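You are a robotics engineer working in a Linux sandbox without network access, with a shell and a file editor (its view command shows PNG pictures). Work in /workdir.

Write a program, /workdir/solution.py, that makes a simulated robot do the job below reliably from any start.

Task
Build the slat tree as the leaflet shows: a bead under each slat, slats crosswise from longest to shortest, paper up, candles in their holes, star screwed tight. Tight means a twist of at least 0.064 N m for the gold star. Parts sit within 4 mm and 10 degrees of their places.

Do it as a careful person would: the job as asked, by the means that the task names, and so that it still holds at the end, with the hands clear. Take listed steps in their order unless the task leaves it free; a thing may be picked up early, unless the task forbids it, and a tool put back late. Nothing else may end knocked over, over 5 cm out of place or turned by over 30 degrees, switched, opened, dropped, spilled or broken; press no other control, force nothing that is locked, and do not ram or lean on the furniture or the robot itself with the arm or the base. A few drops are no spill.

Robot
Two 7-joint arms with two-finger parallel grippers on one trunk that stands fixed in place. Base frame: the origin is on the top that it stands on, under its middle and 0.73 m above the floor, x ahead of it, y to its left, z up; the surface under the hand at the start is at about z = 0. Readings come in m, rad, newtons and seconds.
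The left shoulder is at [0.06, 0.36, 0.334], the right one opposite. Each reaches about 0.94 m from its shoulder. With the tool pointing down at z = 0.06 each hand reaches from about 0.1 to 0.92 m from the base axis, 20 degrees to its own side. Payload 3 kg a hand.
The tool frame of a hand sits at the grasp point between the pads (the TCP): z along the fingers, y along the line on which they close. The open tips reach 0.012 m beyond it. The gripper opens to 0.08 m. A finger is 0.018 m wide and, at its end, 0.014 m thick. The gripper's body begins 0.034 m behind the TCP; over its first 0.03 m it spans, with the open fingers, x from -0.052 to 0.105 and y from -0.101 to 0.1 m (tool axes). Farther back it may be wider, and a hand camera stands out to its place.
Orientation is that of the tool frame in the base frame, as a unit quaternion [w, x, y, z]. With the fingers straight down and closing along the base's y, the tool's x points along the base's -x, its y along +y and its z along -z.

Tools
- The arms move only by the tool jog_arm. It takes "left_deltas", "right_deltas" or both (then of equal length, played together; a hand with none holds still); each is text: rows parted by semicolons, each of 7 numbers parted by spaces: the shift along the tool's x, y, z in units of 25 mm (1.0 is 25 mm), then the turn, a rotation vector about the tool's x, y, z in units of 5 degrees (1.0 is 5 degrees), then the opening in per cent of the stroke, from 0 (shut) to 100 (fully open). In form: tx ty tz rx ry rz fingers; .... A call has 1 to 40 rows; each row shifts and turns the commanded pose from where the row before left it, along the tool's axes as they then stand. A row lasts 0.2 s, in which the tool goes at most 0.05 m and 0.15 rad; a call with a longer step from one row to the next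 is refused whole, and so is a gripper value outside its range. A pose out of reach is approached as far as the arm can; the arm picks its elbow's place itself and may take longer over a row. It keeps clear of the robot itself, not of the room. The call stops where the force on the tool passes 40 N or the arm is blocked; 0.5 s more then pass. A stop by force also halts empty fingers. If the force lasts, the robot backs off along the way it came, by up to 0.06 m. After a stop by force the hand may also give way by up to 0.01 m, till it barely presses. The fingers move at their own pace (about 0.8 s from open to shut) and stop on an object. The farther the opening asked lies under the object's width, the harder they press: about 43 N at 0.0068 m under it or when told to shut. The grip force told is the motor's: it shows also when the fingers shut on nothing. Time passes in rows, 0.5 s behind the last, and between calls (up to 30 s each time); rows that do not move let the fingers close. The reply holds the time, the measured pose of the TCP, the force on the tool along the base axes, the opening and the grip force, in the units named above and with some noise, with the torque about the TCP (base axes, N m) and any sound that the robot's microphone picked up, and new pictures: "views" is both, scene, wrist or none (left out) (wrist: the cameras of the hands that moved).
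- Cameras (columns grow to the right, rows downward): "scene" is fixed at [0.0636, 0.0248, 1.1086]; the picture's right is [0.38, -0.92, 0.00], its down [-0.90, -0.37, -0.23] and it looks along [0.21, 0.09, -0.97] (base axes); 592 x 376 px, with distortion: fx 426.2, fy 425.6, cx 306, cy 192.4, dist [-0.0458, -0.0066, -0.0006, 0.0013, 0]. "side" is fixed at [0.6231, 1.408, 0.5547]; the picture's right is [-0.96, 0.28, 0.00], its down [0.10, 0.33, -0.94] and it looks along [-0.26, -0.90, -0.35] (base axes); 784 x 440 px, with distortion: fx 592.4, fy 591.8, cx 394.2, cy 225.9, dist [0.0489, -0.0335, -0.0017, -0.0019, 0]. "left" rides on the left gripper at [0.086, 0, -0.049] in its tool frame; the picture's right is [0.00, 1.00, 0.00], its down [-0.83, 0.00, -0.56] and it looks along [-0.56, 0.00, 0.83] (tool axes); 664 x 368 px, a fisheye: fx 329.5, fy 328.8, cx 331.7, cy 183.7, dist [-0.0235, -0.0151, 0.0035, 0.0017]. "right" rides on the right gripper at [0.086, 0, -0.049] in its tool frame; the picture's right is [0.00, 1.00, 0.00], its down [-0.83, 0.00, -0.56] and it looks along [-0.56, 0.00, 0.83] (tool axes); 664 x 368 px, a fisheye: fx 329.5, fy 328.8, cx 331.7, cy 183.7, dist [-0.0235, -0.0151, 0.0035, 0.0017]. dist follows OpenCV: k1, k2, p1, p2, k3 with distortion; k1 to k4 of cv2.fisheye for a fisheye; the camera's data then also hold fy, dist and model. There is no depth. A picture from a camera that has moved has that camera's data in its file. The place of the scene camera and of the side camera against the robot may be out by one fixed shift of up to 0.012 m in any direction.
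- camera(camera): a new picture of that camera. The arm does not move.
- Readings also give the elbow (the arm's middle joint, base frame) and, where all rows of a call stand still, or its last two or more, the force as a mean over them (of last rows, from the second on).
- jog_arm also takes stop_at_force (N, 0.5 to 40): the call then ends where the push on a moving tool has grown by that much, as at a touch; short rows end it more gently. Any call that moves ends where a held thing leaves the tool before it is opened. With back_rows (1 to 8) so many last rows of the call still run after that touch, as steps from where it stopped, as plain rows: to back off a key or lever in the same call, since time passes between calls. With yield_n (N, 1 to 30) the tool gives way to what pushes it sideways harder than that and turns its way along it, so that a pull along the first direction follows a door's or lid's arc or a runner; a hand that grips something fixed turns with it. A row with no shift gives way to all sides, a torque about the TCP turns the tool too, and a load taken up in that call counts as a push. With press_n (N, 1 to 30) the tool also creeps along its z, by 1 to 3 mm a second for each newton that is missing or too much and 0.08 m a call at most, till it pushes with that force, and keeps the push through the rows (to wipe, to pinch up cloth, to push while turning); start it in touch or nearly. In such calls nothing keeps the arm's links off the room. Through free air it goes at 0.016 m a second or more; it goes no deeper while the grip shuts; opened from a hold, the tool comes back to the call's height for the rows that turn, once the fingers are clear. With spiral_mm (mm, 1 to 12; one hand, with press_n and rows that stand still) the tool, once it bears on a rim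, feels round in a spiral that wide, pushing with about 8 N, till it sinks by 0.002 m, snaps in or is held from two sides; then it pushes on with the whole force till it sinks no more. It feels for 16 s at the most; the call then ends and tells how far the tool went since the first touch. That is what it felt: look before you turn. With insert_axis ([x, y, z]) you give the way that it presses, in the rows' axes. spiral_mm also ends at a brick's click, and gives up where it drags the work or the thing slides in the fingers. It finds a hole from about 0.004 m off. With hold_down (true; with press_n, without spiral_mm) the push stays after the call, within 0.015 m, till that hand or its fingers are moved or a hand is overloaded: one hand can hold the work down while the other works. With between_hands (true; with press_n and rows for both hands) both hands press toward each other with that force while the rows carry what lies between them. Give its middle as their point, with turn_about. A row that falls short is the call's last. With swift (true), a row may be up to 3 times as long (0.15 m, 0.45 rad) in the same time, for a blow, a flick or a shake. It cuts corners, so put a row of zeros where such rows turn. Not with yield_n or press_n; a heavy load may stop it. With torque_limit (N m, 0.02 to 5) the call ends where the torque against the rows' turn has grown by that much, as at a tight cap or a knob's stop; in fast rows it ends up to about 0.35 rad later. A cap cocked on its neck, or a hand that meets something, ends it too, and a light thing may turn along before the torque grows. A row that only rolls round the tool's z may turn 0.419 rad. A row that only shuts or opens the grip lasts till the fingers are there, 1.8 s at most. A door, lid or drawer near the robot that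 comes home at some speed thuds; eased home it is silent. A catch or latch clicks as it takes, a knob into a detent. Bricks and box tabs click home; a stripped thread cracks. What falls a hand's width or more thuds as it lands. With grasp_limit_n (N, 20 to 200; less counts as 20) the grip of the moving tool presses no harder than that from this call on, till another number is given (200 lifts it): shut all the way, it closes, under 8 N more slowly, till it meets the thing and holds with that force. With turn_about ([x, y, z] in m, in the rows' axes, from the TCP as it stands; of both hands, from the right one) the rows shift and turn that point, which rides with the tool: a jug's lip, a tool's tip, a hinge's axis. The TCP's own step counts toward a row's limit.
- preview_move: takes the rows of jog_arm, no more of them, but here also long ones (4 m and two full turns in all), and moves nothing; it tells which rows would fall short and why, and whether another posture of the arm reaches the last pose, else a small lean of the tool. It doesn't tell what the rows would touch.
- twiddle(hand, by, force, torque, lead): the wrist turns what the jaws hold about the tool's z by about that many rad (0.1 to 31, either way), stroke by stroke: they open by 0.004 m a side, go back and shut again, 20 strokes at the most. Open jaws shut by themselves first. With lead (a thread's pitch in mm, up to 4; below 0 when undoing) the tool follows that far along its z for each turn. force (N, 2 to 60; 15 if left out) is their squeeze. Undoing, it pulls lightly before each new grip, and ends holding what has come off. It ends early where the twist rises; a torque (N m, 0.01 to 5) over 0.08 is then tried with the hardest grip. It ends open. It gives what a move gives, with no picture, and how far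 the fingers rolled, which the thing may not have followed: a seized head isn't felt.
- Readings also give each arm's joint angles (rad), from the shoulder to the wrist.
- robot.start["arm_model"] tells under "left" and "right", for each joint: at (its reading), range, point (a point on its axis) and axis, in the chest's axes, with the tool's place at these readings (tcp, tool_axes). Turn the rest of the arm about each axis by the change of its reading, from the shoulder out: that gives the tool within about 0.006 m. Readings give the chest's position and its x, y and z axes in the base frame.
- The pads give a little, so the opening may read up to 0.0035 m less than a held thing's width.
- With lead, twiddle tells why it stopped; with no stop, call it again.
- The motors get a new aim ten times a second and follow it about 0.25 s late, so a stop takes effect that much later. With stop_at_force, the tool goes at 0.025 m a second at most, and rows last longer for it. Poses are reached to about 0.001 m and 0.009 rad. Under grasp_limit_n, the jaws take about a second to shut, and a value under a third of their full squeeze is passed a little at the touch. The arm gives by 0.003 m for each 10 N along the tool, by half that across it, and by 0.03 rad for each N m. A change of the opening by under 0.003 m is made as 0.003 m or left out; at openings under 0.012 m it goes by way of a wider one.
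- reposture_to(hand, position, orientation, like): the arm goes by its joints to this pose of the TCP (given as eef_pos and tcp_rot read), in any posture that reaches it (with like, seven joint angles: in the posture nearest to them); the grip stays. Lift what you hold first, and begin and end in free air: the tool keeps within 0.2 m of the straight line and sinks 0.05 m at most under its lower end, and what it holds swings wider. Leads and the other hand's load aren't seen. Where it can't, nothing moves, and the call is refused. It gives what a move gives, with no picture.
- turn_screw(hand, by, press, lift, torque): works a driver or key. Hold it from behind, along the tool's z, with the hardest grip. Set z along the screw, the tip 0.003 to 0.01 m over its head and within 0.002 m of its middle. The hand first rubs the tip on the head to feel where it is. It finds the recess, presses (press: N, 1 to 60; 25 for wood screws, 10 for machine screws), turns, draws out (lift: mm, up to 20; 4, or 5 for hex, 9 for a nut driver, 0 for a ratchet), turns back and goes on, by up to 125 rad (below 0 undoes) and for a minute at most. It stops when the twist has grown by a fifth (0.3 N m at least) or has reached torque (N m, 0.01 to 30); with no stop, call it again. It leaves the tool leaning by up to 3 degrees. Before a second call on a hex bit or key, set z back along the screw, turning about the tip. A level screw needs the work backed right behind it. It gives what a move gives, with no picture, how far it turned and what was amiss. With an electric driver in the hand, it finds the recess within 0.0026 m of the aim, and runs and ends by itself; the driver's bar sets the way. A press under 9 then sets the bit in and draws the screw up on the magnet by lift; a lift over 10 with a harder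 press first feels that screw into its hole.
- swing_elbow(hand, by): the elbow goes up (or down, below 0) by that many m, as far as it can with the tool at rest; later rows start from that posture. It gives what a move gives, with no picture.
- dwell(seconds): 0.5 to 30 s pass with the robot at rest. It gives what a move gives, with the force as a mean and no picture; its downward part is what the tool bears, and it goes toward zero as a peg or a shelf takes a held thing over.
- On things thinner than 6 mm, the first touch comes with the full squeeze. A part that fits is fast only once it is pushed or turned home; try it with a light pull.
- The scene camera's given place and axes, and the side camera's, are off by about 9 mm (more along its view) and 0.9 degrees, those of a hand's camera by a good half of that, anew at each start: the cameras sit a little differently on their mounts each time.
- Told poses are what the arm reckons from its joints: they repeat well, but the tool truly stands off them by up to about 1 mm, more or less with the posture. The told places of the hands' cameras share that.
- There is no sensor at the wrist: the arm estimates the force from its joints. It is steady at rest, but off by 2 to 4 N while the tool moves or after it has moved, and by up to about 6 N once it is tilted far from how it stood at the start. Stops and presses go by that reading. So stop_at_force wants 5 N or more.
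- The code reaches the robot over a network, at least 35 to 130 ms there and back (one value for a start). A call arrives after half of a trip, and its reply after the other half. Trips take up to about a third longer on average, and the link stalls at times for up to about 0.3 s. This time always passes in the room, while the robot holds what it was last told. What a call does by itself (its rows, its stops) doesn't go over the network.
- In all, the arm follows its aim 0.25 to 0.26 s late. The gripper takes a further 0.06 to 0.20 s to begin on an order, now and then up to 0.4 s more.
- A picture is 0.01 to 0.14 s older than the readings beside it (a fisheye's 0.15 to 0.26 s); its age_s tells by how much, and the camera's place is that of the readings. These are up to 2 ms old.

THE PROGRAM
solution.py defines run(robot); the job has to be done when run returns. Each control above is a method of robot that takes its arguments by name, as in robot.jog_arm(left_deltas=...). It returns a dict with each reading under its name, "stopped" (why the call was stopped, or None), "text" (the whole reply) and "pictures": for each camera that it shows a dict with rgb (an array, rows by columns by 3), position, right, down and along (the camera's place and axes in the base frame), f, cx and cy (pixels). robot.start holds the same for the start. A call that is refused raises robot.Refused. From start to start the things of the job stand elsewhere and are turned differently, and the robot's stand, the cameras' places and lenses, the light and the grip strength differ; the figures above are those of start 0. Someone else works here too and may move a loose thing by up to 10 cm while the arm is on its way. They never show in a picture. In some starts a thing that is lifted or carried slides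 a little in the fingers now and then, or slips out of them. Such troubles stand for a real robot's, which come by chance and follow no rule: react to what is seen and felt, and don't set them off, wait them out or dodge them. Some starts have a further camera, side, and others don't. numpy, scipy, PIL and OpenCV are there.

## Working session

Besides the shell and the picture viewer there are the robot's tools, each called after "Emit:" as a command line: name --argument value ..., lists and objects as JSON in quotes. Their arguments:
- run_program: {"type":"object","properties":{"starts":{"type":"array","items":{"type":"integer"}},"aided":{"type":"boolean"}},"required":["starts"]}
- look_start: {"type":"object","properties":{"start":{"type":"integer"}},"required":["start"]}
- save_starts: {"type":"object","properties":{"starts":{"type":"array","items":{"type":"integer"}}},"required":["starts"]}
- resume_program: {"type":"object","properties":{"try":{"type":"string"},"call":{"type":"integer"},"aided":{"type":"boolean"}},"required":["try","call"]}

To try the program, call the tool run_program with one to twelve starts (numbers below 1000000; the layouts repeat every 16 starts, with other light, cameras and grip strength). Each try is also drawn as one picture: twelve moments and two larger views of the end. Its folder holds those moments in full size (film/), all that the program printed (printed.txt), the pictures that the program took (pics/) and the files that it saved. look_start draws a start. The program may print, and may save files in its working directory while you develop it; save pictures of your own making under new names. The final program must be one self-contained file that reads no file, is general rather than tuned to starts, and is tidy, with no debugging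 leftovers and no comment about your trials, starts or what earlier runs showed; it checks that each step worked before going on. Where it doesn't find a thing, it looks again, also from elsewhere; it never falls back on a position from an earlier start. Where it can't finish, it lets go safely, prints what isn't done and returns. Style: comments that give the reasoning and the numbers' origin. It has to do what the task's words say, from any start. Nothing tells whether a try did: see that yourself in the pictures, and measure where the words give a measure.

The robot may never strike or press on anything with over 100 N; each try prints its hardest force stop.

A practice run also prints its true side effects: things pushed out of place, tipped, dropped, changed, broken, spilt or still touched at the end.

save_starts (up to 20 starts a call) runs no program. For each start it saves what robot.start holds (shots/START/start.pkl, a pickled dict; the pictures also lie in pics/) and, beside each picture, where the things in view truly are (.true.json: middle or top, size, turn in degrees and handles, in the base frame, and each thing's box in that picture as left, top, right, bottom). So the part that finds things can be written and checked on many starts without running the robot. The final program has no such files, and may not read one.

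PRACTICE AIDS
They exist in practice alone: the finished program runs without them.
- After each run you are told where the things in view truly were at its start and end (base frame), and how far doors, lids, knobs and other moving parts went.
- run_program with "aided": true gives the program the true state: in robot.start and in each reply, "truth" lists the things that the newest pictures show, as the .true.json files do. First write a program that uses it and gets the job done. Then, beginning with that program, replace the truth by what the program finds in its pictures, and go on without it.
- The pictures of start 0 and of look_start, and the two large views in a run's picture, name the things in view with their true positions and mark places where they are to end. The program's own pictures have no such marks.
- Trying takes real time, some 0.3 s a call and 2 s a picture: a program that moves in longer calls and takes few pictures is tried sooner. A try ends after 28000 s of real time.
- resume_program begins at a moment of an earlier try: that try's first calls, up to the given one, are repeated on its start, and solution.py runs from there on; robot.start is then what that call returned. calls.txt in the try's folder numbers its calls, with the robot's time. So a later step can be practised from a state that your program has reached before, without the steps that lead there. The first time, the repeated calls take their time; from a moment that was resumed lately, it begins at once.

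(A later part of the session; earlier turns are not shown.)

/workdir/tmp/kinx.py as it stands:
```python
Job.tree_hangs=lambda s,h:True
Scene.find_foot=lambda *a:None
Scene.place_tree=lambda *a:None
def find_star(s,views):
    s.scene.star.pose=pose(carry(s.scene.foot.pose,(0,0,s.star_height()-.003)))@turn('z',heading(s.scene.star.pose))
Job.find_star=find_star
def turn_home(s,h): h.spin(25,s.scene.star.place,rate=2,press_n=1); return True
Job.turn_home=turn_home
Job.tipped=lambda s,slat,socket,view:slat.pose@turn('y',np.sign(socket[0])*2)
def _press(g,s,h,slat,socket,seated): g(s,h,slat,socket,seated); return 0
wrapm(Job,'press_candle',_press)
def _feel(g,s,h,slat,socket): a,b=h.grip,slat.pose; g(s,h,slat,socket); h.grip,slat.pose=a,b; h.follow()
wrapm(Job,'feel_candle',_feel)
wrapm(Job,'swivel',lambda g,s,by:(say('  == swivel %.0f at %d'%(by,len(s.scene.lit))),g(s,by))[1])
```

Emit:
run_program --starts '[96,99,100,101,103,104,105,106,107,108,111,118]' --aided true

```text
start 96: the program ran to its end; ended at 1425 s after 770 calls; force stops 0; side effects: none; picture: runs/044_start96/film.png
truly, at the start (base frame, m): red spacer bead middle [0.317, 0.059, 0.017], turned -56.0 degrees; longest tree slat middle [0.374, 0.5, 0.015], turned -90.0 degrees; red spacer bead middle [0.173, 0.044, 0.012], turned 54.0 degrees; extra long tree slat middle [0.173, 0.491, 0.013], turned 82.0 degrees; red spacer bead middle [0.389, 0.136, 0.017], turned 84.0 degrees; long tree slat middle [0.439, 0.49, 0.015], turned -90.0 degrees; red spacer bead middle [0.175, 0.149, 0.013], turned -88.0 degrees; medium tree slat middle [0.322, 0.551, 0.015], turned -97.0 degrees; red spacer bead middle [0.25, -0.069, 0.017], turned -70.0 degrees; short tree slat middle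 [0.265, -0.199, 0.015], turned 127.0 degrees; red spacer bead middle [0.48, 0.111, 0.017], turned -25.0 degrees; shortest tree slat middle [0.53, 0.531, 0.015], turned 132.0 degrees; wooden peg candle middle [0.404, 0.07, 0.034], turned -90.0 degrees; wooden peg candle middle [0.404, 0.028, 0.034], turned -90.0 degrees; wooden peg candle middle [0.404, -0.014, 0.034], turned -90.0 degrees; wooden peg candle middle [0.404, -0.056, 0.034], turned -90.0 degrees
truly, at the end (base frame, m): red spacer bead middle [0.361, 0.233, 0.106], turned -78.0 degrees; longest tree slat middle [0.361, 0.234, 0.066], turned -90.0 degrees; red spacer bead middle [0.361, 0.234, 0.16], turned -42.0 degrees; extra long tree slat middle [0.36, 0.234, 0.093], turned -2.0 degrees; red spacer bead middle [0.361, 0.234, 0.052], turned 84.0 degrees; long tree slat middle [0.361, 0.234, 0.119], turned -91.0 degrees; red spacer bead middle [0.361, 0.234, 0.133], turned -106.0 degrees; medium tree slat middle [0.361, 0.234, 0.146], turned 179.0 degrees; red spacer bead middle [0.361, 0.234, 0.187], turned -33.0 degrees; short tree slat middle [0.361, 0.234, 0.173], turned -91.0 degrees; red spacer bead middle [0.36, 0.233, 0.079], turned -22.0 degrees; shortest tree slat middle [0.361, 0.234, 0.2], turned 179.0 degrees; wooden peg candle middle [0.36, 0.132, 0.086], turned -59.0 degrees; wooden peg candle middle [0.361, 0.336, 0.086], turned 47.0 degrees; wooden peg candle middle [0.273, 0.236, 0.114], turned 39.0 degrees; wooden peg candle middle [0.446, 0.231, 0.115], turned -134.0 degrees
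The tree is built.

start 99: the program ran to its end; ended at 1497 s after 777 calls; force stops 0; side effects: none; picture: runs/044_start99/film.png
truly, at the start (base frame, m): red spacer bead middle [0.194, -0.149, 0.017], turned 105.0 degrees; longest tree slat middle [0.374, 0.25, 0.015], turned -90.0 degrees; red spacer bead middle [0.203, -0.087, 0.017], turned -46.0 degrees; extra long tree slat middle [0.254, 0.196, 0.015], turned 93.0 degrees; red spacer bead middle [0.511, -0.409, 0.017], turned -21.0 degrees; long tree slat middle [0.439, 0.24, 0.015], turned -90.0 degrees; red spacer bead middle [0.424, -0.452, 0.017], turned 129.0 degrees; medium tree slat middle [0.133, 0.181, 0.006], turned 91.0 degrees; red spacer bead middle [0.543, -0.287, 0.017], turned 101.0 degrees; short tree slat middle [0.456, -0.186, 0.015], turned -88.0 degrees; red spacer bead middle [0.245, -0.414, 0.017], turned -178.0 degrees; shortest tree slat middle [0.513, 0.268, 0.015], turned 126.0 degrees; wooden peg candle middle [0.404, -0.18, 0.034], turned -90.0 degrees; wooden peg candle middle [0.404, -0.222, 0.034], turned -90.0 degrees; wooden peg candle middle [0.404, -0.264, 0.034], turned -90.0 degrees; wooden peg candle middle [0.404, -0.306, 0.034], turned -90.0 degrees
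truly, at the end (base frame, m): longest tree slat middle [0.36, -0.019, 0.066], turned -90.0 degrees; red spacer bead middle [0.359, -0.02, 0.052], turned -86.0 degrees; extra long tree slat middle [0.359, -0.019, 0.093], turned 0.0 degrees; red spacer bead middle [0.36, -0.02, 0.16], turned 47.0 degrees; long tree slat middle [0.359, -0.02, 0.119], turned -91.0 degrees; red spacer bead middle [0.36, -0.019, 0.187], turned -89.0 degrees; medium tree slat middle [0.359, -0.02, 0.146], turned 180.0 degrees; red spacer bead middle [0.359, -0.019, 0.106], turned 154.0 degrees; short tree slat middle [0.36, -0.02, 0.173], turned -90.0 degrees; shortest tree slat middle [0.36, -0.02, 0.2], turned 180.0 degrees; wooden peg candle middle [0.359, -0.121, 0.086], turned -131.0 degrees; wooden peg candle middle [0.36, 0.083, 0.086], turned 59.0 degrees; wooden peg candle middle [0.272, -0.019, 0.113], turned 62.0 degrees; wooden peg candle middle [0.446, -0.02, 0.115], turned -125.0 degrees; wooden peg candle middle [0.358, -0.091, 0.141], turned 149.0 degrees; wooden peg candle middle [0.361, 0.052, 0.14], turned 30.0 degrees
The tree is built.

start 100: the program ran to its end; ended at 323 s after 229 calls; force stops 0; side effects: st bead4 is still touched; picture: runs/044_start100/film.png
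truly, at the start (base frame, m): red spacer bead middle [0.19, 0.102, 0.017], turned -157.0 degrees; longest tree slat middle [0.315, 0.491, 0.015], turned -76.0 degrees; red spacer bead middle [0.484, 0.104, 0.017], turned -84.0 degrees; extra long tree slat middle [0.244, 0.495, 0.015], turned -90.0 degrees; red spacer bead middle [0.466, -0.137, 0.017], turned 57.0 degrees; long tree slat middle [0.45, 0.512, 0.015], turned -104.0 degrees; red spacer bead middle [0.204, -0.154, 0.017], turned 170.0 degrees; medium tree slat middle [0.172, 0.445, 0.012], turned 96.0 degrees; red spacer bead middle [0.178, -0.054, 0.014], turned 48.0 degrees; short tree slat middle [0.491, -0.036, 0.015], turned 81.0 degrees; red spacer bead middle [0.366, -0.171, 0.017], turned -70.0 degrees; shortest tree slat middle [0.546, 0.531, 0.015], turned -48.0 degrees; wooden peg candle middle [0.404, 0.07, 0.034], turned -90.0 degrees; wooden peg candle middle [0.404, 0.028, 0.034], turned -90.0 degrees; wooden peg candle middle [0.404, -0.014, 0.034], turned -90.0 degrees; wooden peg candle middle [0.404, -0.056, 0.034], turned -90.0 degrees
truly, at the end (base frame, m): red spacer bead middle [0.359, 0.23, 0.079], turned 140.0 degrees; longest tree slat middle [0.359, 0.23, 0.066], turned 90.0 degrees; red spacer bead middle [0.36, 0.23, 0.052], turned -89.0 degrees; extra long tree slat middle [0.359, 0.23, 0.093], turned 179.0 degrees; red spacer bead middle [0.466, -0.137, 0.017], turned 57.0 degrees; long tree slat middle [0.45, 0.512, 0.015], turned -104.0 degrees; red spacer bead middle [0.204, -0.154, 0.017], turned 170.0 degrees; medium tree slat middle [0.172, 0.445, 0.012], turned 96.0 degrees; red spacer bead middle [0.177, -0.063, 0.071], turned 48.0 degrees; short tree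 slat middle [0.491, -0.036, 0.015], turned 81.0 degrees; red spacer bead middle [0.366, -0.171, 0.017], turned -70.0 degrees; shortest tree slat middle [0.546, 0.531, 0.015], turned -48.0 degrees; wooden peg candle middle [0.404, 0.07, 0.034], turned -90.0 degrees; wooden peg candle middle [0.404, 0.028, 0.034], turned -90.0 degrees; wooden peg candle middle [0.404, -0.014, 0.034], turned -90.0 degrees; wooden peg candle middle [0.404, -0.056, 0.034], turned -90.0 degrees
Looking again: no free way for the right arm
Looking again: no free way for the right arm
Looking again: no free way for the right arm
Looking again: no free way for the right arm
Looking again: no free way for the right arm
Looking again: no free way for the right arm
Not done: 8 beads and slats aren't on the rod; 6 candles aren't in their holes; the star isn't screwed tight

start 101: the program ran to its end; ended at 1434 s after 814 calls; force stops 0; side effects: none; picture: runs/044_start101/film.png
truly, at the start (base frame, m): red spacer bead middle [0.34, -0.118, 0.017], turned -75.0 degrees; longest tree slat middle [0.375, 0.479, 0.015], turned -96.0 degrees; red spacer bead middle [0.178, -0.047, 0.014], turned -160.0 degrees; extra long tree slat middle [0.23, 0.408, 0.015], turned -105.0 degrees; red spacer bead middle [0.177, 0.035, 0.013], turned -59.0 degrees; long tree slat middle [0.439, 0.44, 0.015], turned -90.0 degrees; red spacer bead middle [0.311, 0.089, 0.017], turned -100.0 degrees; medium tree slat middle [0.309, 0.42, 0.015], turned -90.0 degrees; red spacer bead middle [0.57, -0.09, 0.017], turned -26.0 degrees; short tree slat middle [0.482, -0.11, 0.015], turned -138.0 degrees; red spacer bead middle [0.32, -0.267, 0.013], turned 17.0 degrees; shortest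 tree slat middle [0.553, 0.423, 0.015], turned -173.0 degrees; wooden peg candle middle [0.404, 0.02, 0.034], turned -90.0 degrees; wooden peg candle middle [0.404, -0.022, 0.034], turned -90.0 degrees; wooden peg candle middle [0.404, -0.064, 0.034], turned -90.0 degrees; wooden peg candle middle [0.404, -0.106, 0.034], turned -90.0 degrees
truly, at the end (base frame, m): red spacer bead middle [0.36, 0.184, 0.133], turned -7.0 degrees; longest tree slat middle [0.36, 0.184, 0.066], turned 92.0 degrees; red spacer bead middle [0.36, 0.184, 0.106], turned 121.0 degrees; extra long tree slat middle [0.36, 0.184, 0.093], turned -179.0 degrees; red spacer bead middle [0.36, 0.184, 0.079], turned -45.0 degrees; long tree slat middle [0.36, 0.183, 0.119], turned -89.0 degrees; red spacer bead middle [0.36, 0.184, 0.052], turned -112.0 degrees; medium tree slat middle [0.36, 0.183, 0.146], turned -179.0 degrees; red spacer bead middle [0.36, 0.183, 0.16], turned -17.0 degrees; short tree slat middle [0.36, 0.183, 0.173], turned -89.0 degrees; red spacer bead middle [0.361, 0.183, 0.187], turned -154.0 degrees; shortest tree slat middle [0.36, 0.183, 0.2], turned 1.0 degrees; wooden peg candle middle [0.357, 0.286, 0.087], turned 118.0 degrees; wooden peg candle middle [0.364, 0.082, 0.086], turned -118.0 degrees; wooden peg candle middle [0.273, 0.182, 0.114], turned 41.0 degrees; wooden peg candle middle [0.447, 0.186, 0.114], turned -117.0 degrees
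Looking again: no free way for the right arm
The tree is built.

start 103: the program ran to its end; ended at 1924 s after 966 calls; force stops 0; side effects: none; picture: runs/044_start103/film.png
truly, at the start (base frame, m): red spacer bead middle [0.243, 0.241, 0.017], turned 141.0 degrees; longest tree slat middle [0.374, 0.55, 0.015], turned -90.0 degrees; red spacer bead middle [0.234, 0.11, 0.017], turned -85.0 degrees; extra long tree slat middle [0.176, 0.543, 0.014], turned 39.0 degrees; red spacer bead middle [0.52, -0.068, 0.017], turned 161.0 degrees; long tree slat middle [0.439, 0.54, 0.015], turned -90.0 degrees; red spacer bead middle [0.491, 0.374, 0.017], turned -33.0 degrees; medium tree slat middle [0.309, 0.52, 0.015], turned -90.0 degrees; red spacer bead middle [0.242, 0.06, 0.017], turned -117.0 degrees; short tree slat middle [0.285, -0.087, 0.015], turned 145.0 degrees; red spacer bead middle [0.177, 0.089, 0.013], turned -157.0 degrees; shortest tree slat middle [0.564, 0.576, 0.015], turned -25.0 degrees; wooden peg candle middle [0.404, 0.12, 0.034], turned -90.0 degrees; wooden peg candle middle [0.404, 0.078, 0.034], turned -90.0 degrees; wooden peg candle middle [0.404, 0.036, 0.034], turned -90.0 degrees; wooden peg candle middle [0.404, -0.006, 0.034], turned -90.0 degrees
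truly, at the end (base frame, m): red spacer bead middle [0.36, 0.278, 0.052], turned 113.0 degrees; longest tree slat middle [0.36, 0.277, 0.066], turned -91.0 degrees; red spacer bead middle [0.36, 0.277, 0.106], turned -152.0 degrees; extra long tree slat middle [0.36, 0.277, 0.093], turned 0.0 degrees; red spacer bead middle [0.36, 0.277, 0.187], turned -147.0 degrees; long tree slat middle [0.36, 0.278, 0.119], turned -90.0 degrees; red spacer bead middle [0.36, 0.277, 0.079], turned -49.0 degrees; medium tree slat middle [0.36, 0.277, 0.146], turned 179.0 degrees; red spacer bead middle [0.359, 0.277, 0.133], turned -171.0 degrees; short tree slat middle [0.36, 0.277, 0.173], turned 89.0 degrees; red spacer bead middle [0.36, 0.278, 0.16], turned 100.0 degrees; shortest tree slat middle [0.36, 0.277, 0.2], turned 178.0 degrees; wooden peg candle middle [0.359, 0.175, 0.087], turned -67.0 degrees; wooden peg candle middle [0.361, 0.379, 0.087], turned 44.0 degrees; wooden peg candle middle [0.273, 0.277, 0.115], turned 40.0 degrees; wooden peg candle middle [0.447, 0.277, 0.114], turned 141.0 degrees
Looking again: the 110 mm slat slipped out of the fingers
Looking again: the 110 mm slat doesn't go onto the rod
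The tree is built.

start 104: the program ran to its end; ended at 1773 s after 943 calls; force stops 0; side effects: none; picture: runs/044_start104/film.png
truly, at the start (base frame, m): red spacer bead middle [0.212, 0.229, 0.017], turned -138.0 degrees; longest tree slat middle [0.324, 0.55, 0.015], turned -90.0 degrees; red spacer bead middle [0.214, 0.105, 0.017], turned 51.0 degrees; extra long tree slat middle [0.137, 0.578, 0.015], turned 76.0 degrees; red spacer bead middle [0.299, 0.147, 0.017], turned 107.0 degrees; long tree slat middle [0.389, 0.54, 0.015], turned -90.0 degrees; red spacer bead middle [0.222, -0.102, 0.017], turned -6.0 degrees; medium tree slat middle [0.259, 0.52, 0.015], turned -90.0 degrees; red spacer bead middle [0.285, -0.167, 0.013], turned -42.0 degrees; short tree slat middle [0.468, 0.026, 0.015], turned 17.0 degrees; red spacer bead middle [0.224, 0.162, 0.017], turned 91.0 degrees; shortest tree slat middle [0.511, 0.568, 0.015], turned 33.0 degrees; wooden peg candle middle [0.354, 0.12, 0.034], turned -90.0 degrees; wooden peg candle middle [0.354, 0.078, 0.034], turned -90.0 degrees; wooden peg candle middle [0.354, 0.036, 0.034], turned -90.0 degrees; wooden peg candle middle [0.354, -0.006, 0.034], turned -90.0 degrees
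truly, at the end (base frame, m): red spacer bead middle [0.31, 0.277, 0.052], turned 51.0 degrees; longest tree slat middle [0.311, 0.277, 0.066], turned -91.0 degrees; red spacer bead middle [0.31, 0.276, 0.106], turned -145.0 degrees; extra long tree slat middle [0.311, 0.277, 0.093], turned 179.0 degrees; red spacer bead middle [0.311, 0.278, 0.133], turned 174.0 degrees; long tree slat middle [0.311, 0.277, 0.119], turned -91.0 degrees; red spacer bead middle [0.311, 0.277, 0.187], turned -137.0 degrees; medium tree slat middle [0.311, 0.277, 0.146], turned -1.0 degrees; red spacer bead middle [0.31, 0.277, 0.16], turned -41.0 degrees; short tree slat middle [0.311, 0.277, 0.173], turned -91.0 degrees; red spacer bead middle [0.31, 0.277, 0.079], turned -133.0 degrees; shortest tree slat middle [0.31, 0.277, 0.2], turned -179.0 degrees; wooden peg candle middle [0.308, 0.175, 0.086], turned -138.0 degrees; wooden peg candle middle [0.313, 0.379, 0.087], turned -51.0 degrees; wooden peg candle middle [0.398, 0.275, 0.113], turned -146.0 degrees; wooden peg candle middle [0.223, 0.278, 0.114], turned 47.0 degrees
Looking again: the bead slipped out of the fingers
Looking again: the fingers missed the bead
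Looking again: the candle's hole is out of the left hand's reach
The tree is built.

start 105: the program ran to its end; ended at 1660 s after 863 calls; force stops 0; side effects: none; picture: runs/044_start105/film.png
truly, at the start (base frame, m): red spacer bead middle [0.176, 0.236, 0.013], turned 130.0 degrees; longest tree slat middle [0.374, 0.55, 0.015], turned -90.0 degrees; red spacer bead middle [0.426, -0.141, 0.017], turned -120.0 degrees; extra long tree slat middle [0.239, 0.577, 0.015], turned 84.0 degrees; red spacer bead middle [0.174, 0.153, 0.012], turned -84.0 degrees; long tree slat middle [0.143, 0.524, 0.006], turned -84.0 degrees; red spacer bead middle [0.352, 0.115, 0.017], turned -94.0 degrees; medium tree slat middle [0.324, 0.648, 0.015], turned -92.0 degrees; red spacer bead middle [0.24, 0.181, 0.017], turned 171.0 degrees; short tree slat middle [0.327, -0.17, 0.013], turned -15.0 degrees; red spacer bead middle [0.2, 0.069, 0.017], turned 145.0 degrees; shortest tree slat middle [0.504, 0.5, 0.015], turned -90.0 degrees; wooden peg candle middle [0.404, 0.12, 0.034], turned -90.0 degrees; wooden peg candle middle [0.404, 0.078, 0.034], turned -90.0 degrees; wooden peg candle middle [0.404, 0.036, 0.034], turned -90.0 degrees; wooden peg candle middle [0.404, -0.006, 0.034], turned -90.0 degrees
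truly, at the end (base frame, m): red spacer bead middle [0.361, 0.277, 0.106], turned 66.0 degrees; longest tree slat middle [0.361, 0.277, 0.066], turned -93.0 degrees; red spacer bead middle [0.361, 0.277, 0.187], turned 6.0 degrees; extra long tree slat middle [0.361, 0.277, 0.093], turned -3.0 degrees; red spacer bead middle [0.361, 0.277, 0.133], turned -106.0 degrees; long tree slat middle [0.361, 0.277, 0.119], turned 87.0 degrees; red spacer bead middle [0.361, 0.277, 0.079], turned -100.0 degrees; medium tree slat middle [0.361, 0.277, 0.146], turned 176.0 degrees; red spacer bead middle [0.361, 0.277, 0.052], turned 110.0 degrees; short tree slat middle [0.361, 0.277, 0.173], turned 86.0 degrees; red spacer bead middle [0.361, 0.277, 0.16], turned 91.0 degrees; shortest tree slat middle [0.361, 0.277, 0.2], turned 176.0 degrees; wooden peg candle middle [0.356, 0.175, 0.087], turned -64.0 degrees; wooden peg candle middle [0.366, 0.379, 0.087], turned 51.0 degrees; wooden peg candle middle [0.274, 0.282, 0.113], turned 36.0 degrees; wooden peg candle middle [0.448, 0.273, 0.113], turned 150.0 degrees
Looking again: the 200 mm slat slipped out of the fingers
The tree is built.

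start 106: the program ran to its end; ended at 1588 s after 853 calls; force stops 0; side effects: none; picture: runs/044_start106/film.png
truly, at the start (base frame, m): red spacer bead middle [0.337, -0.197, 0.017], turned -171.0 degrees; longest tree slat middle [0.324, 0.5, 0.015], turned -90.0 degrees; red spacer bead middle [0.392, 0.03, 0.017], turned -94.0 degrees; extra long tree slat middle [0.133, 0.534, 0.015], turned -111.0 degrees; red spacer bead middle [0.127, -0.132, 0.013], turned 110.0 degrees; long tree slat middle [0.419, 0.496, 0.015], turned 89.0 degrees; red spacer bead middle [0.232, -0.078, 0.017], turned 51.0 degrees; medium tree slat middle [0.259, 0.47, 0.015], turned -90.0 degrees; red spacer bead middle [0.483, -0.061, 0.017], turned -54.0 degrees; short tree slat middle [0.435, -0.141, 0.015], turned 35.0 degrees; red spacer bead middle [0.174, -0.205, 0.017], turned 1.0 degrees; shortest tree slat middle [0.519, 0.5, 0.015], turned -118.0 degrees; wooden peg candle middle [0.354, 0.07, 0.034], turned -90.0 degrees; wooden peg candle middle [0.354, 0.028, 0.034], turned -90.0 degrees; wooden peg candle middle [0.354, -0.014, 0.034], turned -90.0 degrees; wooden peg candle middle [0.354, -0.056, 0.034], turned -90.0 degrees
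truly, at the end (base frame, m): red spacer bead middle [0.315, 0.232, 0.16], turned -139.0 degrees; longest tree slat middle [0.316, 0.232, 0.066], turned 87.0 degrees; red spacer bead middle [0.316, 0.232, 0.052], turned -117.0 degrees; extra long tree slat middle [0.315, 0.232, 0.093], turned 177.0 degrees; red spacer bead middle [0.315, 0.232, 0.133], turned 114.0 degrees; long tree slat middle [0.315, 0.232, 0.119], turned -94.0 degrees; red spacer bead middle [0.316, 0.232, 0.079], turned 66.0 degrees; medium tree slat middle [0.315, 0.232, 0.146], turned 177.0 degrees; red spacer bead middle [0.315, 0.232, 0.106], turned -45.0 degrees; short tree slat middle [0.315, 0.232, 0.173], turned 87.0 degrees; red spacer bead middle [0.315, 0.232, 0.187], turned -46.0 degrees; shortest tree slat middle [0.316, 0.232, 0.2], turned -180.0 degrees; wooden peg candle middle [0.321, 0.335, 0.087], turned 29.0 degrees; wooden peg candle middle [0.311, 0.13, 0.086], turned -60.0 degrees; wooden peg candle middle [0.229, 0.236, 0.114], turned 39.0 degrees; wooden peg candle middle [0.402, 0.228, 0.113], turned 146.0 degrees
Looking again: no free way for the right arm
The tree is built.

start 107: the program ran to its end; ended at 1127 s after 575 calls; force stops 0; side effects: none; picture: runs/044_start107/film.png
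truly, at the start (base frame, m): red spacer bead middle [0.376, -0.131, 0.017], turned 155.0 degrees; longest tree slat middle [0.157, 0.512, 0.012], turned -72.0 degrees; red spacer bead middle [0.322, 0.132, 0.017], turned 9.0 degrees; extra long tree slat middle [0.244, 0.545, 0.015], turned -90.0 degrees; red spacer bead middle [0.358, 0.038, 0.017], turned 107.0 degrees; long tree slat middle [0.439, 0.54, 0.015], turned -90.0 degrees; red spacer bead middle [0.223, -0.085, 0.017], turned -27.0 degrees; medium tree slat middle [0.309, 0.52, 0.015], turned -90.0 degrees; red spacer bead middle [0.494, 0.135, 0.017], turned 43.0 degrees; short tree slat middle [0.479, -0.058, 0.015], turned 42.0 degrees; red spacer bead middle [0.317, -0.098, 0.017], turned -18.0 degrees; shortest tree slat middle [0.58, 0.561, 0.015], turned -52.0 degrees; wooden peg candle middle [0.404, 0.12, 0.034], turned -90.0 degrees; wooden peg candle middle [0.404, 0.078, 0.034], turned -90.0 degrees; wooden peg candle middle [0.404, 0.036, 0.034], turned -90.0 degrees; wooden peg candle middle [0.404, -0.006, 0.034], turned -90.0 degrees
truly, at the end (base frame, m): red spacer bead middle [0.375, 0.278, 0.187], turned -156.0 degrees; longest tree slat middle [0.375, 0.279, 0.066], turned 72.0 degrees; red spacer bead middle [0.375, 0.278, 0.052], turned -47.0 degrees; extra long tree slat middle [0.375, 0.278, 0.093], turned 162.0 degrees; red spacer bead middle [0.374, 0.279, 0.106], turned 153.0 degrees; long tree slat middle [0.374, 0.278, 0.12], turned -108.0 degrees; red spacer bead middle [0.375, 0.279, 0.16], turned -108.0 degrees; medium tree slat middle [0.374, 0.278, 0.146], turned 162.0 degrees; red spacer bead middle [0.375, 0.279, 0.079], turned 30.0 degrees; short tree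 slat middle [0.374, 0.279, 0.173], turned 72.0 degrees; red spacer bead middle [0.374, 0.277, 0.133], turned -60.0 degrees; shortest tree slat middle [0.375, 0.278, 0.2], turned 162.0 degrees; wooden peg candle middle [0.55, -0.052, 0.015], turned 0.0 degrees; wooden peg candle middle [0.404, 0.078, 0.034], turned -90.0 degrees; wooden peg candle middle [0.288, -0.042, 0.015], turned 135.0 degrees; wooden peg candle middle [0.404, -0.006, 0.034], turned -90.0 degrees
Looking again: the candle has shifted in the fingers
Looking again: the candle has shifted in the fingers
Looking again: the candle has shifted in the fingers
Looking again: the candle has shifted in the fingers
Looking again: the candle has shifted in the fingers
Looking again: the tree's foot isn't to be seen
Not done: 6 candles aren't in their holes; the star isn't screwed tight

start 108: the program ran to its end; ended at 910 s after 541 calls; force stops 0; side effects: none; picture: runs/044_start108/film.png
truly, at the start (base frame, m): red spacer bead middle [0.405, 0.082, 0.017], turned -78.0 degrees; longest tree slat middle [0.374, 0.45, 0.015], turned -90.0 degrees; red spacer bead middle [0.177, -0.022, 0.013], turned 56.0 degrees; extra long tree slat middle [0.244, 0.445, 0.015], turned -90.0 degrees; red spacer bead middle [0.399, -0.253, 0.017], turned -79.0 degrees; long tree slat middle [0.451, 0.425, 0.015], turned 88.0 degrees; red spacer bead middle [0.277, 0.048, 0.017], turned 173.0 degrees; medium tree slat middle [0.186, 0.412, 0.015], turned -81.0 degrees; red spacer bead middle [0.185, -0.164, 0.017], turned -95.0 degrees; short tree slat middle [0.498, -0.153, 0.015], turned 26.0 degrees; red spacer bead middle [0.344, -0.03, 0.017], turned 18.0 degrees; shortest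 tree slat middle [0.566, 0.476, 0.015], turned 89.0 degrees; wooden peg candle middle [0.404, 0.02, 0.034], turned -90.0 degrees; wooden peg candle middle [0.404, -0.022, 0.034], turned -90.0 degrees; wooden peg candle middle [0.404, -0.064, 0.034], turned -90.0 degrees; wooden peg candle middle [0.404, -0.106, 0.034], turned -90.0 degrees
truly, at the end (base frame, m): red spacer bead middle [0.36, 0.18, 0.052], turned -47.0 degrees; longest tree slat middle [0.359, 0.18, 0.066], turned 90.0 degrees; red spacer bead middle [0.359, 0.18, 0.133], turned 51.0 degrees; extra long tree slat middle [0.359, 0.18, 0.093], turned 179.0 degrees; red spacer bead middle [0.359, 0.18, 0.187], turned 65.0 degrees; long tree slat middle [0.359, 0.18, 0.12], turned -90.0 degrees; red spacer bead middle [0.359, 0.18, 0.079], turned -158.0 degrees; medium tree slat middle [0.359, 0.18, 0.146], turned 179.0 degrees; red spacer bead middle [0.359, 0.18, 0.16], turned -51.0 degrees; short tree slat middle [0.359, 0.18, 0.173], turned -90.0 degrees; red spacer bead middle [0.359, 0.18, 0.106], turned 65.0 degrees; shortest tree slat middle [0.359, 0.18, 0.2], turned 180.0 degrees; wooden peg candle middle [0.36, 0.283, 0.086], turned 117.0 degrees; wooden peg candle middle [0.359, 0.078, 0.088], turned -138.0 degrees; wooden peg candle middle [0.273, 0.181, 0.114], turned 46.0 degrees; wooden peg candle middle [0.447, 0.179, 0.114], turned -131.0 degrees
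Looking again: the 110 mm slat slipped out of the fingers
Looking again: the right hand fell short: out of reach
Looking again: no free way for the right arm
Looking again: no free way for the right arm
Looking again: no free way for the right arm
Looking again: no free way for the right arm
Looking again: no free way for the right arm
Not done: 2 candles aren't in their holes; the star isn't screwed tight

start 111: the program ran to its end; ended at 1457 s after 807 calls; force stops 0; side effects: none; picture: runs/044_start111/film.png
truly, at the start (base frame, m): red spacer bead middle [0.451, -0.018, 0.017], turned -10.0 degrees; longest tree slat middle [0.186, 0.323, 0.015], turned -83.0 degrees; red spacer bead middle [0.302, -0.137, 0.017], turned -13.0 degrees; extra long tree slat middle [0.244, 0.395, 0.015], turned -90.0 degrees; red spacer bead middle [0.493, 0.054, 0.017], turned -125.0 degrees; long tree slat middle [0.447, 0.445, 0.015], turned 91.0 degrees; red spacer bead middle [0.194, 0.082, 0.017], turned -39.0 degrees; medium tree slat middle [0.309, 0.37, 0.015], turned -90.0 degrees; red spacer bead middle [0.36, -0.097, 0.017], turned 150.0 degrees; short tree slat middle [0.56, -0.185, 0.015], turned -38.0 degrees; red spacer bead middle [0.337, 0.038, 0.017], turned 83.0 degrees; shortest tree slat middle [0.52, 0.404, 0.015], turned -134.0 degrees; wooden peg candle middle [0.404, -0.03, 0.034], turned -90.0 degrees; wooden peg candle middle [0.404, -0.072, 0.034], turned -90.0 degrees; wooden peg candle middle [0.404, -0.114, 0.034], turned -90.0 degrees; wooden peg candle middle [0.404, -0.156, 0.034], turned -90.0 degrees
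truly, at the end (base frame, m): red spacer bead middle [0.36, 0.132, 0.133], turned -5.0 degrees; longest tree slat middle [0.36, 0.132, 0.066], turned 89.0 degrees; red spacer bead middle [0.36, 0.133, 0.187], turned -90.0 degrees; extra long tree slat middle [0.36, 0.133, 0.093], turned 179.0 degrees; red spacer bead middle [0.36, 0.133, 0.079], turned -129.0 degrees; long tree slat middle [0.36, 0.132, 0.119], turned -91.0 degrees; red spacer bead middle [0.36, 0.132, 0.106], turned 17.0 degrees; medium tree slat middle [0.36, 0.133, 0.146], turned 179.0 degrees; red spacer bead middle [0.36, 0.133, 0.16], turned -165.0 degrees; short tree slat middle [0.36, 0.133, 0.173], turned -91.0 degrees; red spacer bead middle [0.36, 0.133, 0.052], turned 99.0 degrees; shortest tree slat middle [0.36, 0.133, 0.2], turned 179.0 degrees; wooden peg candle middle [0.362, 0.235, 0.086], turned 118.0 degrees; wooden peg candle middle [0.359, 0.03, 0.087], turned 113.0 degrees; wooden peg candle middle [0.273, 0.134, 0.114], turned 46.0 degrees; wooden peg candle middle [0.447, 0.131, 0.113], turned -140.0 degrees
Looking again: the fingers missed the 140 mm slat
The tree is built.

start 118: the program ran to its end; ended at 741 s after 341 calls; force stops 0; side effects: none; picture: runs/044_start118/film.png
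truly, at the start (base frame, m): red spacer bead middle [0.168, 0.086, 0.017], turned -70.0 degrees; longest tree slat middle [0.324, 0.5, 0.015], turned -90.0 degrees; red spacer bead middle [0.234, -0.219, 0.012], turned 169.0 degrees; extra long tree slat middle [0.105, 0.481, 0.013], turned -12.0 degrees; red spacer bead middle [0.305, 0.085, 0.017], turned -146.0 degrees; long tree slat middle [0.389, 0.49, 0.015], turned -90.0 degrees; red spacer bead middle [0.447, -0.166, 0.017], turned 67.0 degrees; medium tree slat middle [0.251, 0.439, 0.015], turned 85.0 degrees; red spacer bead middle [0.214, 0.2, 0.017], turned -15.0 degrees; short tree slat middle [0.326, -0.221, 0.013], turned 139.0 degrees; red spacer bead middle [0.139, -0.069, 0.017], turned -162.0 degrees; shortest tree slat middle [0.49, 0.512, 0.015], turned -82.0 degrees; wooden peg candle middle [0.354, 0.07, 0.034], turned -90.0 degrees; wooden peg candle middle [0.354, 0.028, 0.034], turned -90.0 degrees; wooden peg candle middle [0.354, -0.014, 0.034], turned -90.0 degrees; wooden peg candle middle [0.354, -0.056, 0.034], turned -90.0 degrees
truly, at the end (base frame, m): red spacer bead middle [0.31, 0.231, 0.079], turned -98.0 degrees; longest tree slat middle [0.309, 0.23, 0.066], turned 91.0 degrees; red spacer bead middle [0.234, -0.219, 0.012], turned 169.0 degrees; extra long tree slat middle [0.105, 0.481, 0.013], turned -12.0 degrees; red spacer bead middle [0.344, 0.129, 0.017], turned -141.0 degrees; long tree slat middle [0.389, 0.49, 0.015], turned -90.0 degrees; red spacer bead middle [0.447, -0.166, 0.017], turned 67.0 degrees; medium tree slat middle [0.251, 0.439, 0.015], turned 85.0 degrees; red spacer bead middle [0.31, 0.23, 0.052], turned -38.0 degrees; short tree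 slat middle [0.326, -0.221, 0.013], turned 139.0 degrees; red spacer bead middle [0.139, -0.069, 0.017], turned -162.0 degrees; shortest tree slat middle [0.49, 0.512, 0.015], turned -82.0 degrees; wooden peg candle middle [0.354, 0.07, 0.034], turned -90.0 degrees; wooden peg candle middle [0.354, 0.028, 0.034], turned -90.0 degrees; wooden peg candle middle [0.354, -0.014, 0.034], turned -90.0 degrees; wooden peg candle middle [0.354, -0.056, 0.034], turned -90.0 degrees
Looking again: the bead isn't where it was
Looking again: the bead isn't where it was
Looking again: the bead isn't where it was
Looking again: the bead isn't where it was
Looking again: the bead isn't where it was
Looking again: the bead isn't where it was
Looking again: the bead isn't where it was
Not done: 9 beads and slats aren't on the rod; 6 candles aren't in their holes; the star isn't screwed tight
```

```bash
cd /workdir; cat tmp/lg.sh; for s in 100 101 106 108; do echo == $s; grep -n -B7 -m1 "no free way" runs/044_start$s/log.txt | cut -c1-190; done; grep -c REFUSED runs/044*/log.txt
```

```text
#!/bin/bash
# lg.sh run from to : compact log between call numbers
awk -v a=$2 -v b=$3 '/^   #/{n=substr($1,2)+0} n>=a && n<=b' /workdir/runs/$1/log.txt | grep -v -e "  off" -e " camera " | sed -E 's/ +/ /g; s/\[ /[/g; s/ \]/]/g; s/ t=[0-9]+//; s/held-rod\(tool\) \[[^]]*\] //' | cut -c1-${4:-150}
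== 100
269-       off [ 0.1 -0.2 -0.1] 0.3 roll 19
270-   #153 reposture_to REFUSED it found no way there; nothing moved
271-   #154 reposture_to REFUSED it found no way there; nothing moved
272-   #155 reposture_to REFUSED it found no way there; nothing moved
273-   #156 reposture_to REFUSED it found no way there; nothing moved
274-   #157 reposture_to REFUSED it found no way there; nothing moved
275-   #158 reposture_to REFUSED it found no way there; nothing moved
276:  TROUBLE no free way for the right arm
== 101
296-       off [ 0.3  0.  -1.9] 0.4 roll -1
297-   #169 reposture_to REFUSED it found no way there; nothing moved
298-   #170 reposture_to REFUSED it found no way there; nothing moved
299-   #171 reposture_to REFUSED it found no way there; nothing moved
300-   #172 reposture_to REFUSED it found no way there; nothing moved
301-   #173 reposture_to REFUSED it found no way there; nothing moved
302-   #174 reposture_to REFUSED it found no way there; nothing moved
303:  TROUBLE no free way for the right arm
== 106
834-       off [-0.5 -0.1  0.7] 0.2 roll -122
835-   #501 reposture_to REFUSED it found no way there; nothing moved
836-   #502 reposture_to REFUSED it found no way there; nothing moved
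837-   #503 reposture_to REFUSED it found no way there; nothing moved
838-   #504 reposture_to REFUSED it found no way there; nothing moved
839-   #505 reposture_to REFUSED it found no way there; nothing moved
840-   #506 reposture_to REFUSED it found no way there; nothing moved
841:  TROUBLE no free way for the right arm
== 108
764-   #475 repo l t=874 [-239.3  740.1  420. ] F [1.  0.  1.1] Tz -0.03 gap 23.5  
765-   #476 reposture_to REFUSED it found no way there; nothing moved
766-   #477 reposture_to REFUSED it found no way there; nothing moved
767-   #478 reposture_to REFUSED it found no way there; nothing moved
768-   #479 reposture_to REFUSED it found no way there; nothing moved
769-   #480 reposture_to REFUSED it found no way there; nothing moved
770-   #481 reposture_to REFUSED it found no way there; nothing moved
771:  TROUBLE no free way for the right arm
runs/044_start100/log.txt:72
runs/044_start101/log.txt:6
runs/044_start103/log.txt:6
runs/044_start104/log.txt:0
runs/044_start105/log.txt:0
runs/044_start106/log.txt:6
runs/044_start107/log.txt:0
runs/044_start108/log.txt:60
runs/044_start111/log.txt:0
runs/044_start118/log.txt:0
runs/044_start96/log.txt:0
runs/044_start99/log.txt:0
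```

```bash
cd /workdir && cat tmp/d3.py; cat tmp/layouts.py; sed -n 60,100p tmp/kin.py; cat tmp/show2.py
```

```text
# d3.py run.start/call | stuckN ... : dry run one step from a recorded state
exec(open('/workdir/tmp/kin.py').read().replace("sys.argv[0].endswith('kin.py')","False"))
VERB=True
for a in sys.argv[1:]:
    sc=stuck(int(a[5:])) if a.startswith('stuck') else ckpt(a.split('/')[0].replace('.','_start'),int(a.split('/')[1]))
    sc.readings=dict(sc.readings); sc.robot=Kin(sc); job=Job(sc); job.pressed=set(sc.lit); t0=time.time(); print(a)
    try: job.step()
    except Trouble as e: print('  TROUBLE',e)
    print('  %.0fs'%(time.time()-t0))
exec(open('/workdir/tmp/v.py').read())
import os
def layout(l):
    """scene after the first survey"""
    s={3:51,8:136,9:153,10:170,11:187,12:204,13:221,14:238,15:255}.get(l); run='030_start%d'%s if s else {0:'028_start0',1:'028_start17'}.get(l)
    sc=Scene(FakeRobot(l))
    if run:
        ck=pickle.load(open('/workdir/runs/%s/ck.pkl'%run,'rb')); load_state(sc,ck[min(ck)])
    else:
        for t,p in zip([sc.leaflet]+sc.everything,pickle.load(open('/workdir/tmp/S%d.pkl'%(17*l),'rb'))): t.pose=p
    sc.readings=dict(sc.readings)
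    for h in sc.hands: place(h,h.rest)
    return sc
def place(h,q):
    T=h.arm.tools(q[None])[0]; h.scene.readings.update({h.name+'_eef_pos':T[:3,3],h.name+'_tcp_rot':np.roll(Rotation.from_matrix(T[:3,:3]).as_quat(),1),h.name+'_joint angles':q})
def topview(sc,name='',extra=()):
    im=np.full((330,520,3),255,np.uint8); L=inv(sc.leaflet.pose); px=lambda P:np.int32(np.c_[260-500*P[:,1],110-500*P[:,0]]*16)
    C=np.array(list(itertools.product((-1,1),repeat=3)))
    for solid,col in [(sc.ground()[:1],(200,200,200)),(POLE+sc.hands[0].arm.stand+sc.hands[1].arm.stand,(90,90,90))]+[(t.body(),tuple(int(130*c) for c in COLOURS[t.colour][::-1]) if t.colour!='white' else (200,100,0)) for t in sc.known()]+list(extra):
        for T,h in solid: cv2.polylines(im,[cv2.convexHull(px(carry(L@T,C*h)))],True,col,1,cv2.LINE_AA,4)
    cv2.putText(im,name,(5,20),0,.6,(0,0,0)); return im
def dry(l,sc=None):
    del OUT[:]; sc=sc or layout(l); sc.robot=Kin(sc); job=Job(sc); t0=time.process_time()
    try:
        while job.undone():
            say('STEP',len(sc.stack),len(sc.lit),'cpu %.0f'%(time.process_time()-t0)); job.step()
        for h in sc.hands: h.park()
    except Trouble as e: say('  TROUBLE at',len(sc.stack),len(sc.lit),e); pickle.dump(dump_state(sc),open('/workdir/tmp/stuck%d.pkl'%l,'wb'))
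    except Exception: say('  CRASH',traceback.format_exc()[-700:])
    print(l,'t=%.0f cpu=%.0f'%(sc.robot.t,time.process_time()-t0),'|'.join(' '.join(x.split()) for x in OUT if not x.startswith('STEP') and not (x.startswith('  take') and float(x.split()[-1])<4)),flush=True)
def stuck(l):
    sc=Scene(FakeRobot(l)); load_state(sc,pickle.load(open('/workdir/tmp/stuck%d.pkl'%l,'rb'))); return sc
if __name__=='__main__' and sys.argv[0].endswith('kin.py'):
    for l in [int(a) for a in sys.argv[1:] if a[0]!='-']: dry(l)
# show2.py run/n[:thing-name-part] ... : crops round held thing or named thing
exec(open('/workdir/tmp/v.py').read())
ims=[]
for a in sys.argv[1:]:
    a,_,what=a.partition(':'); run,n=a.split('/'); b='b' in n
    sc,v=rec(run.replace('.','_start'),int(n.strip('b')),'before' if b else 'after')
    if what:
        aim=carry(v.hand.pose,(0,0,.05)); T=[min([t for t in sc.known() if what in t.name],key=lambda t:norm(t.place-aim))]
        if 'F' in n: pass
        ims.append(draw(v,T,sc.known(),z=3,crop=(440,330)))
    else: ims.append(cv2.resize(draw(v,sc.known()[1:],sc.known(),z=1.5),(660,366),interpolation=cv2.INTER_AREA))
sheet(ims,min(len(ims),3 if what else 2))
```

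```bash
cd /workdir && grep -n "^def \|^class " tmp/v.py | tail -12; tmp/lg.sh 044_start100 146 153; echo; tmp/lg.sh 044_start101 162 169; tmp/lg.sh 044_start101 174 180; echo;  tmp/lg.sh 044_start106 496 501; tmp/lg.sh 044_start106 506 512; echo; tmp/lg.sh 044_start108 455 476; echo; grep -n -B4 -A8 -m1 REFUSED runs/044_start103/log.txt | cut -c1-150; sed -n 150,154p runs/044_start100/calls.txt | cut -c1-420; grep -h REFUSED runs/04[1-3]*/log.txt | cut -d' ' -f5- | sort | uniq -c
```

```text
33:def truethings(layout):
42:def survey(s):
44:def cams(sc): return ' '.join(str(np.r_[h.camera.correction[:3,3]*1000,np.degrees(rotvec(h.camera.correction))]) for h in sc.hands)
45:def residuals(t,views,others,reach=4):
51:def rep(name,R,**sel):
53:def close(f,gap=.044):
60:def rect(v,T,xs,ys,z,res=.0001):
62:def tune(build,x0,cases,rounds=6,reach=4):
87:def rec(run,n,when='after',sc=None):
93:def recs(run): return sorted(int(f[-8:-4]) for f in glob.glob('/workdir/runs/%s*/v*.pkl'%run))
94:def tru(v,t):
98:def ckpt(run,n):
 #146 repo r [171.5 -63.7 79.8] F [0.2 0.2 -0.4] Tz -0.19 gap 43.0 
 fit bead True 0.98/1.00 [177.5 -52.1 11.4] h-16.8 ERR [-0.5 1.9 -2.6] tilt 40/41
 #149 jog_ r [173.1 -62.5 76.7] F [0.4 1.1 -1.1] Tz -0.24 gap 43.0 
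 #150 jog_ r [174.1 -53.2 19.2] F [-1.8 0.1 1.5] Tz -0.06 gap 43.0 stop_=10 STOP stopped in row 4 (right hand): the force on the tool changed by as mu
 #151 jog_ r [174.1 -53.4 19.1] F [-1.8 0.9 1.2] Tz -0.08 gap 29.0 
 #152 jog_ r [173. -62.4 76.9] F [1.4 1.2 0.5] Tz -0.04 gap 29.0 
 #153 reposture_to REFUSED it found no way there; nothing moved

 #162 repo r [169.8 -53.6 79.5] F [1. -1.8 1.1] Tz -0.06 gap 42.9 
 fit bead True 0.98/1.00 [175.9 -44. 11.2] h22.7 ERR [-2.1 3. -2.8] tilt 37/37
 #165 jog_ r [171.8 -49.6 78.] F [-0.7 -0.2 1.3] Tz -0.01 gap 42.9 
 #166 jog_ r [172.7 -45.9 18.2] F [-1. -1.2 2.9] Tz -0.12 gap 42.9 stop_=10 
 #167 jog_ r [172.7 -45.5 18.9] F [-0.3 -0.1 7.9] Tz -0.10 gap 28.7 
 #168 jog_ r [172.2 -50.9 75.6] F [0.1 -1.2 -0.2] Tz -0.11 gap 28.7 
 #169 reposture_to REFUSED it found no way there; nothing moved
 #174 reposture_to REFUSED it found no way there; nothing moved
 TROUBLE no free way for the right arm
 #175 repo r [542.1 -317.7 419.4] F [-0.7 -1.2 -0.3] Tz -0.12 gap 28.7 
 #176 repo r [400.8 -330.2 539.2] F [-0.7 -0.2 1.2] Tz -0.06 gap 28.7 
 #177 repo l [78. 702.3 401.1] F [-0.5 1.8 -0.6] Tz -0.02 gap 43.5 
 #178 repo l [349.3 381.3 343.2] F [-0.7 1. 0.3] Tz 0.25 gap 43.5 

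 fit candle True 0.96/0.77 [358.1 -139.3 9.] h104.0 ERR [1.8 -298.1 -79.6] tilt 6/1
 #497 jog_ r [356.9 -139. 104.2] F [1.4 -0.5 1.7] Tz -0.11 gap 23.8 
 #498 jog_ r [356.8 -139.2 44.1] F [2.5 -0.8 1.3] Tz 0.15 gap 23.8 stop_=10 
 #499 jog_ r [356.7 -139.2 44.1] F [2.6 -1. 1.6] Tz 0.14 gap 9.8 
 #500 jog_ r [356.1 -139.2 105.1] F [2. -0.4 1.1] Tz -0.08 gap 9.8 
 #501 reposture_to REFUSED it found no way there; nothing moved
 #506 reposture_to REFUSED it found no way there; nothing moved
 TROUBLE no free way for the right arm
 #507 repo r [399.8 -330.1 539.7] F [-0.3 0.7 0.] Tz 0.10 gap 9.8 
 #508 repo l [61.1 702.3 400.5] F [0. 1. -3.4] Tz -0.03 gap 23.8 
 #509 repo l [299.2 428.7 342.6] F [-1.1 -0.1 -3.3] Tz -0.01 gap 23.8 
 #512 repo l [272. 392.2 341.3] F [-1. -0.6 -4.] Tz 0.04 gap 23.8 

 #455 repo l [-240.5 739.9 420.2] F [1.3 0.1 0.5] Tz -0.03 gap 23.5 
 #456 repo r [405. -146.9 103.4] F [-1.6 0.6 1.] Tz 0.06 gap 23.8 
 fit candle True 0.95/0.77 [405.1 -145.5 9.4] h106.4 ERR [45.6 -223.9 -54.1] tilt 2/0
 #459 jog_ r [405.9 -145.5 104.8] F [-2.3 -0.2 0.9] Tz 0.09 gap 23.8 
 #460 jog_ r [406.4 -146.1 45.1] F [-2.2 -1.1 0.3] Tz 0.07 gap 23.8 stop_=10 
 #461 jog_ r [406.5 -146.1 45.2] F [-2.1 -1.1 0.5] Tz 0.07 gap 9.9 
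 #462 jog_ r [406.4 -146.1 105.] F [-1.3 0.7 0.3] Tz 0.07 gap 9.9 
 #463 repo r [491.5 -94.2 310.2] F [-2. 0.4 0.] Tz 0.07 gap 9.9 
 #464 repo r [359.4 254.2 309.7] F [-0.7 1.1 -0.1] Tz -0.09 gap 9.9 
 #465 repo r [359.4 254.1 179.9] F [-2.3 0. -0.2] Tz 0.23 gap 9.9 
 fit candle True 0.82/0.47 0.89/0.49 0.84/0.48 0.94/0.51 [358.9 261.5 148.1] h152.8 ERR [-1.3 -33.8 83.3] tilt 30/4
 tree 1 0.87/0.19 [357.8 181.4 9.4] h-0.4 tilt 0.07 grip [18.3 0.2 27.6]
 #468 jog_ r [355.2 257. 172.9] F [-1.7 -0.4 0.1] Tz 0.07 gap 9.9 
 TROUBLE the right hand fell short: out of reach
 #469 reposture_to REFUSED it found no way there; nothing moved
 #470 reposture_to REFUSED it found no way there; nothing moved
 #471 reposture_to REFUSED it found no way there; nothing moved
 #472 reposture_to REFUSED it found no way there; nothing moved
 #473 reposture_to REFUSED it found no way there; nothing moved
 #474 reposture_to REFUSED it found no way there; nothing moved
 #475 repo l [-239.3 740.1 420.] F [1. 0. 1.1] Tz -0.03 gap 23.5 
 #476 reposture_to REFUSED it found no way there; nothing moved

656-   #407 camera right
657-     fit 110 mm slat True 0.92/0.60 [404.5 279.3 235.9] h89.3 ERR [0.5 0.3 0.9] tilt 4/3 yaw 0.3
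658-     tree 1 0.87/0.16 [359.8 279.6   9.1] h-0.7 tilt 0.00 held-rod(tool) [ -0.2 -44.7  -0.2] grip [ 8.   0.3 10.3]
659-   #408 repo l t=837 [361.5 523.5 400.7] F [ 0.4  1.2 -0.4] Tz 0.02 gap 0.0  
660:   #409 reposture_to REFUSED it found no way there; nothing moved
661-   #410 reposture_to REFUSED it found no way there; nothing moved
662-   #411 reposture_to REFUSED it found no way there; nothing moved
663-   #412 reposture_to REFUSED it found no way there; nothing moved
664-   #413 reposture_to REFUSED it found no way there; nothing moved
665-   #414 reposture_to REFUSED it found no way there; nothing moved
666-   #415 jog_ r t=902 [360.1 288.8 248.1] F [1.  0.3 1.4] Tz -0.30 gap 29.4  
667-       off [0.8 0.2 0.1] 0.3 roll 25
668-   #416 jog_ r t=906 [358.6 289.1 198.3] F [0.6 0.6 0.7] Tz -0.31 gap 29.4 stop_=6  
150 302.0 s jog_arm
151 303.2 s jog_arm
152 304.6 s jog_arm
153 308.1 s reposture_to
154 310.8 s reposture_to
     24 reposture_to REFUSED it found no way there; nothing moved
```

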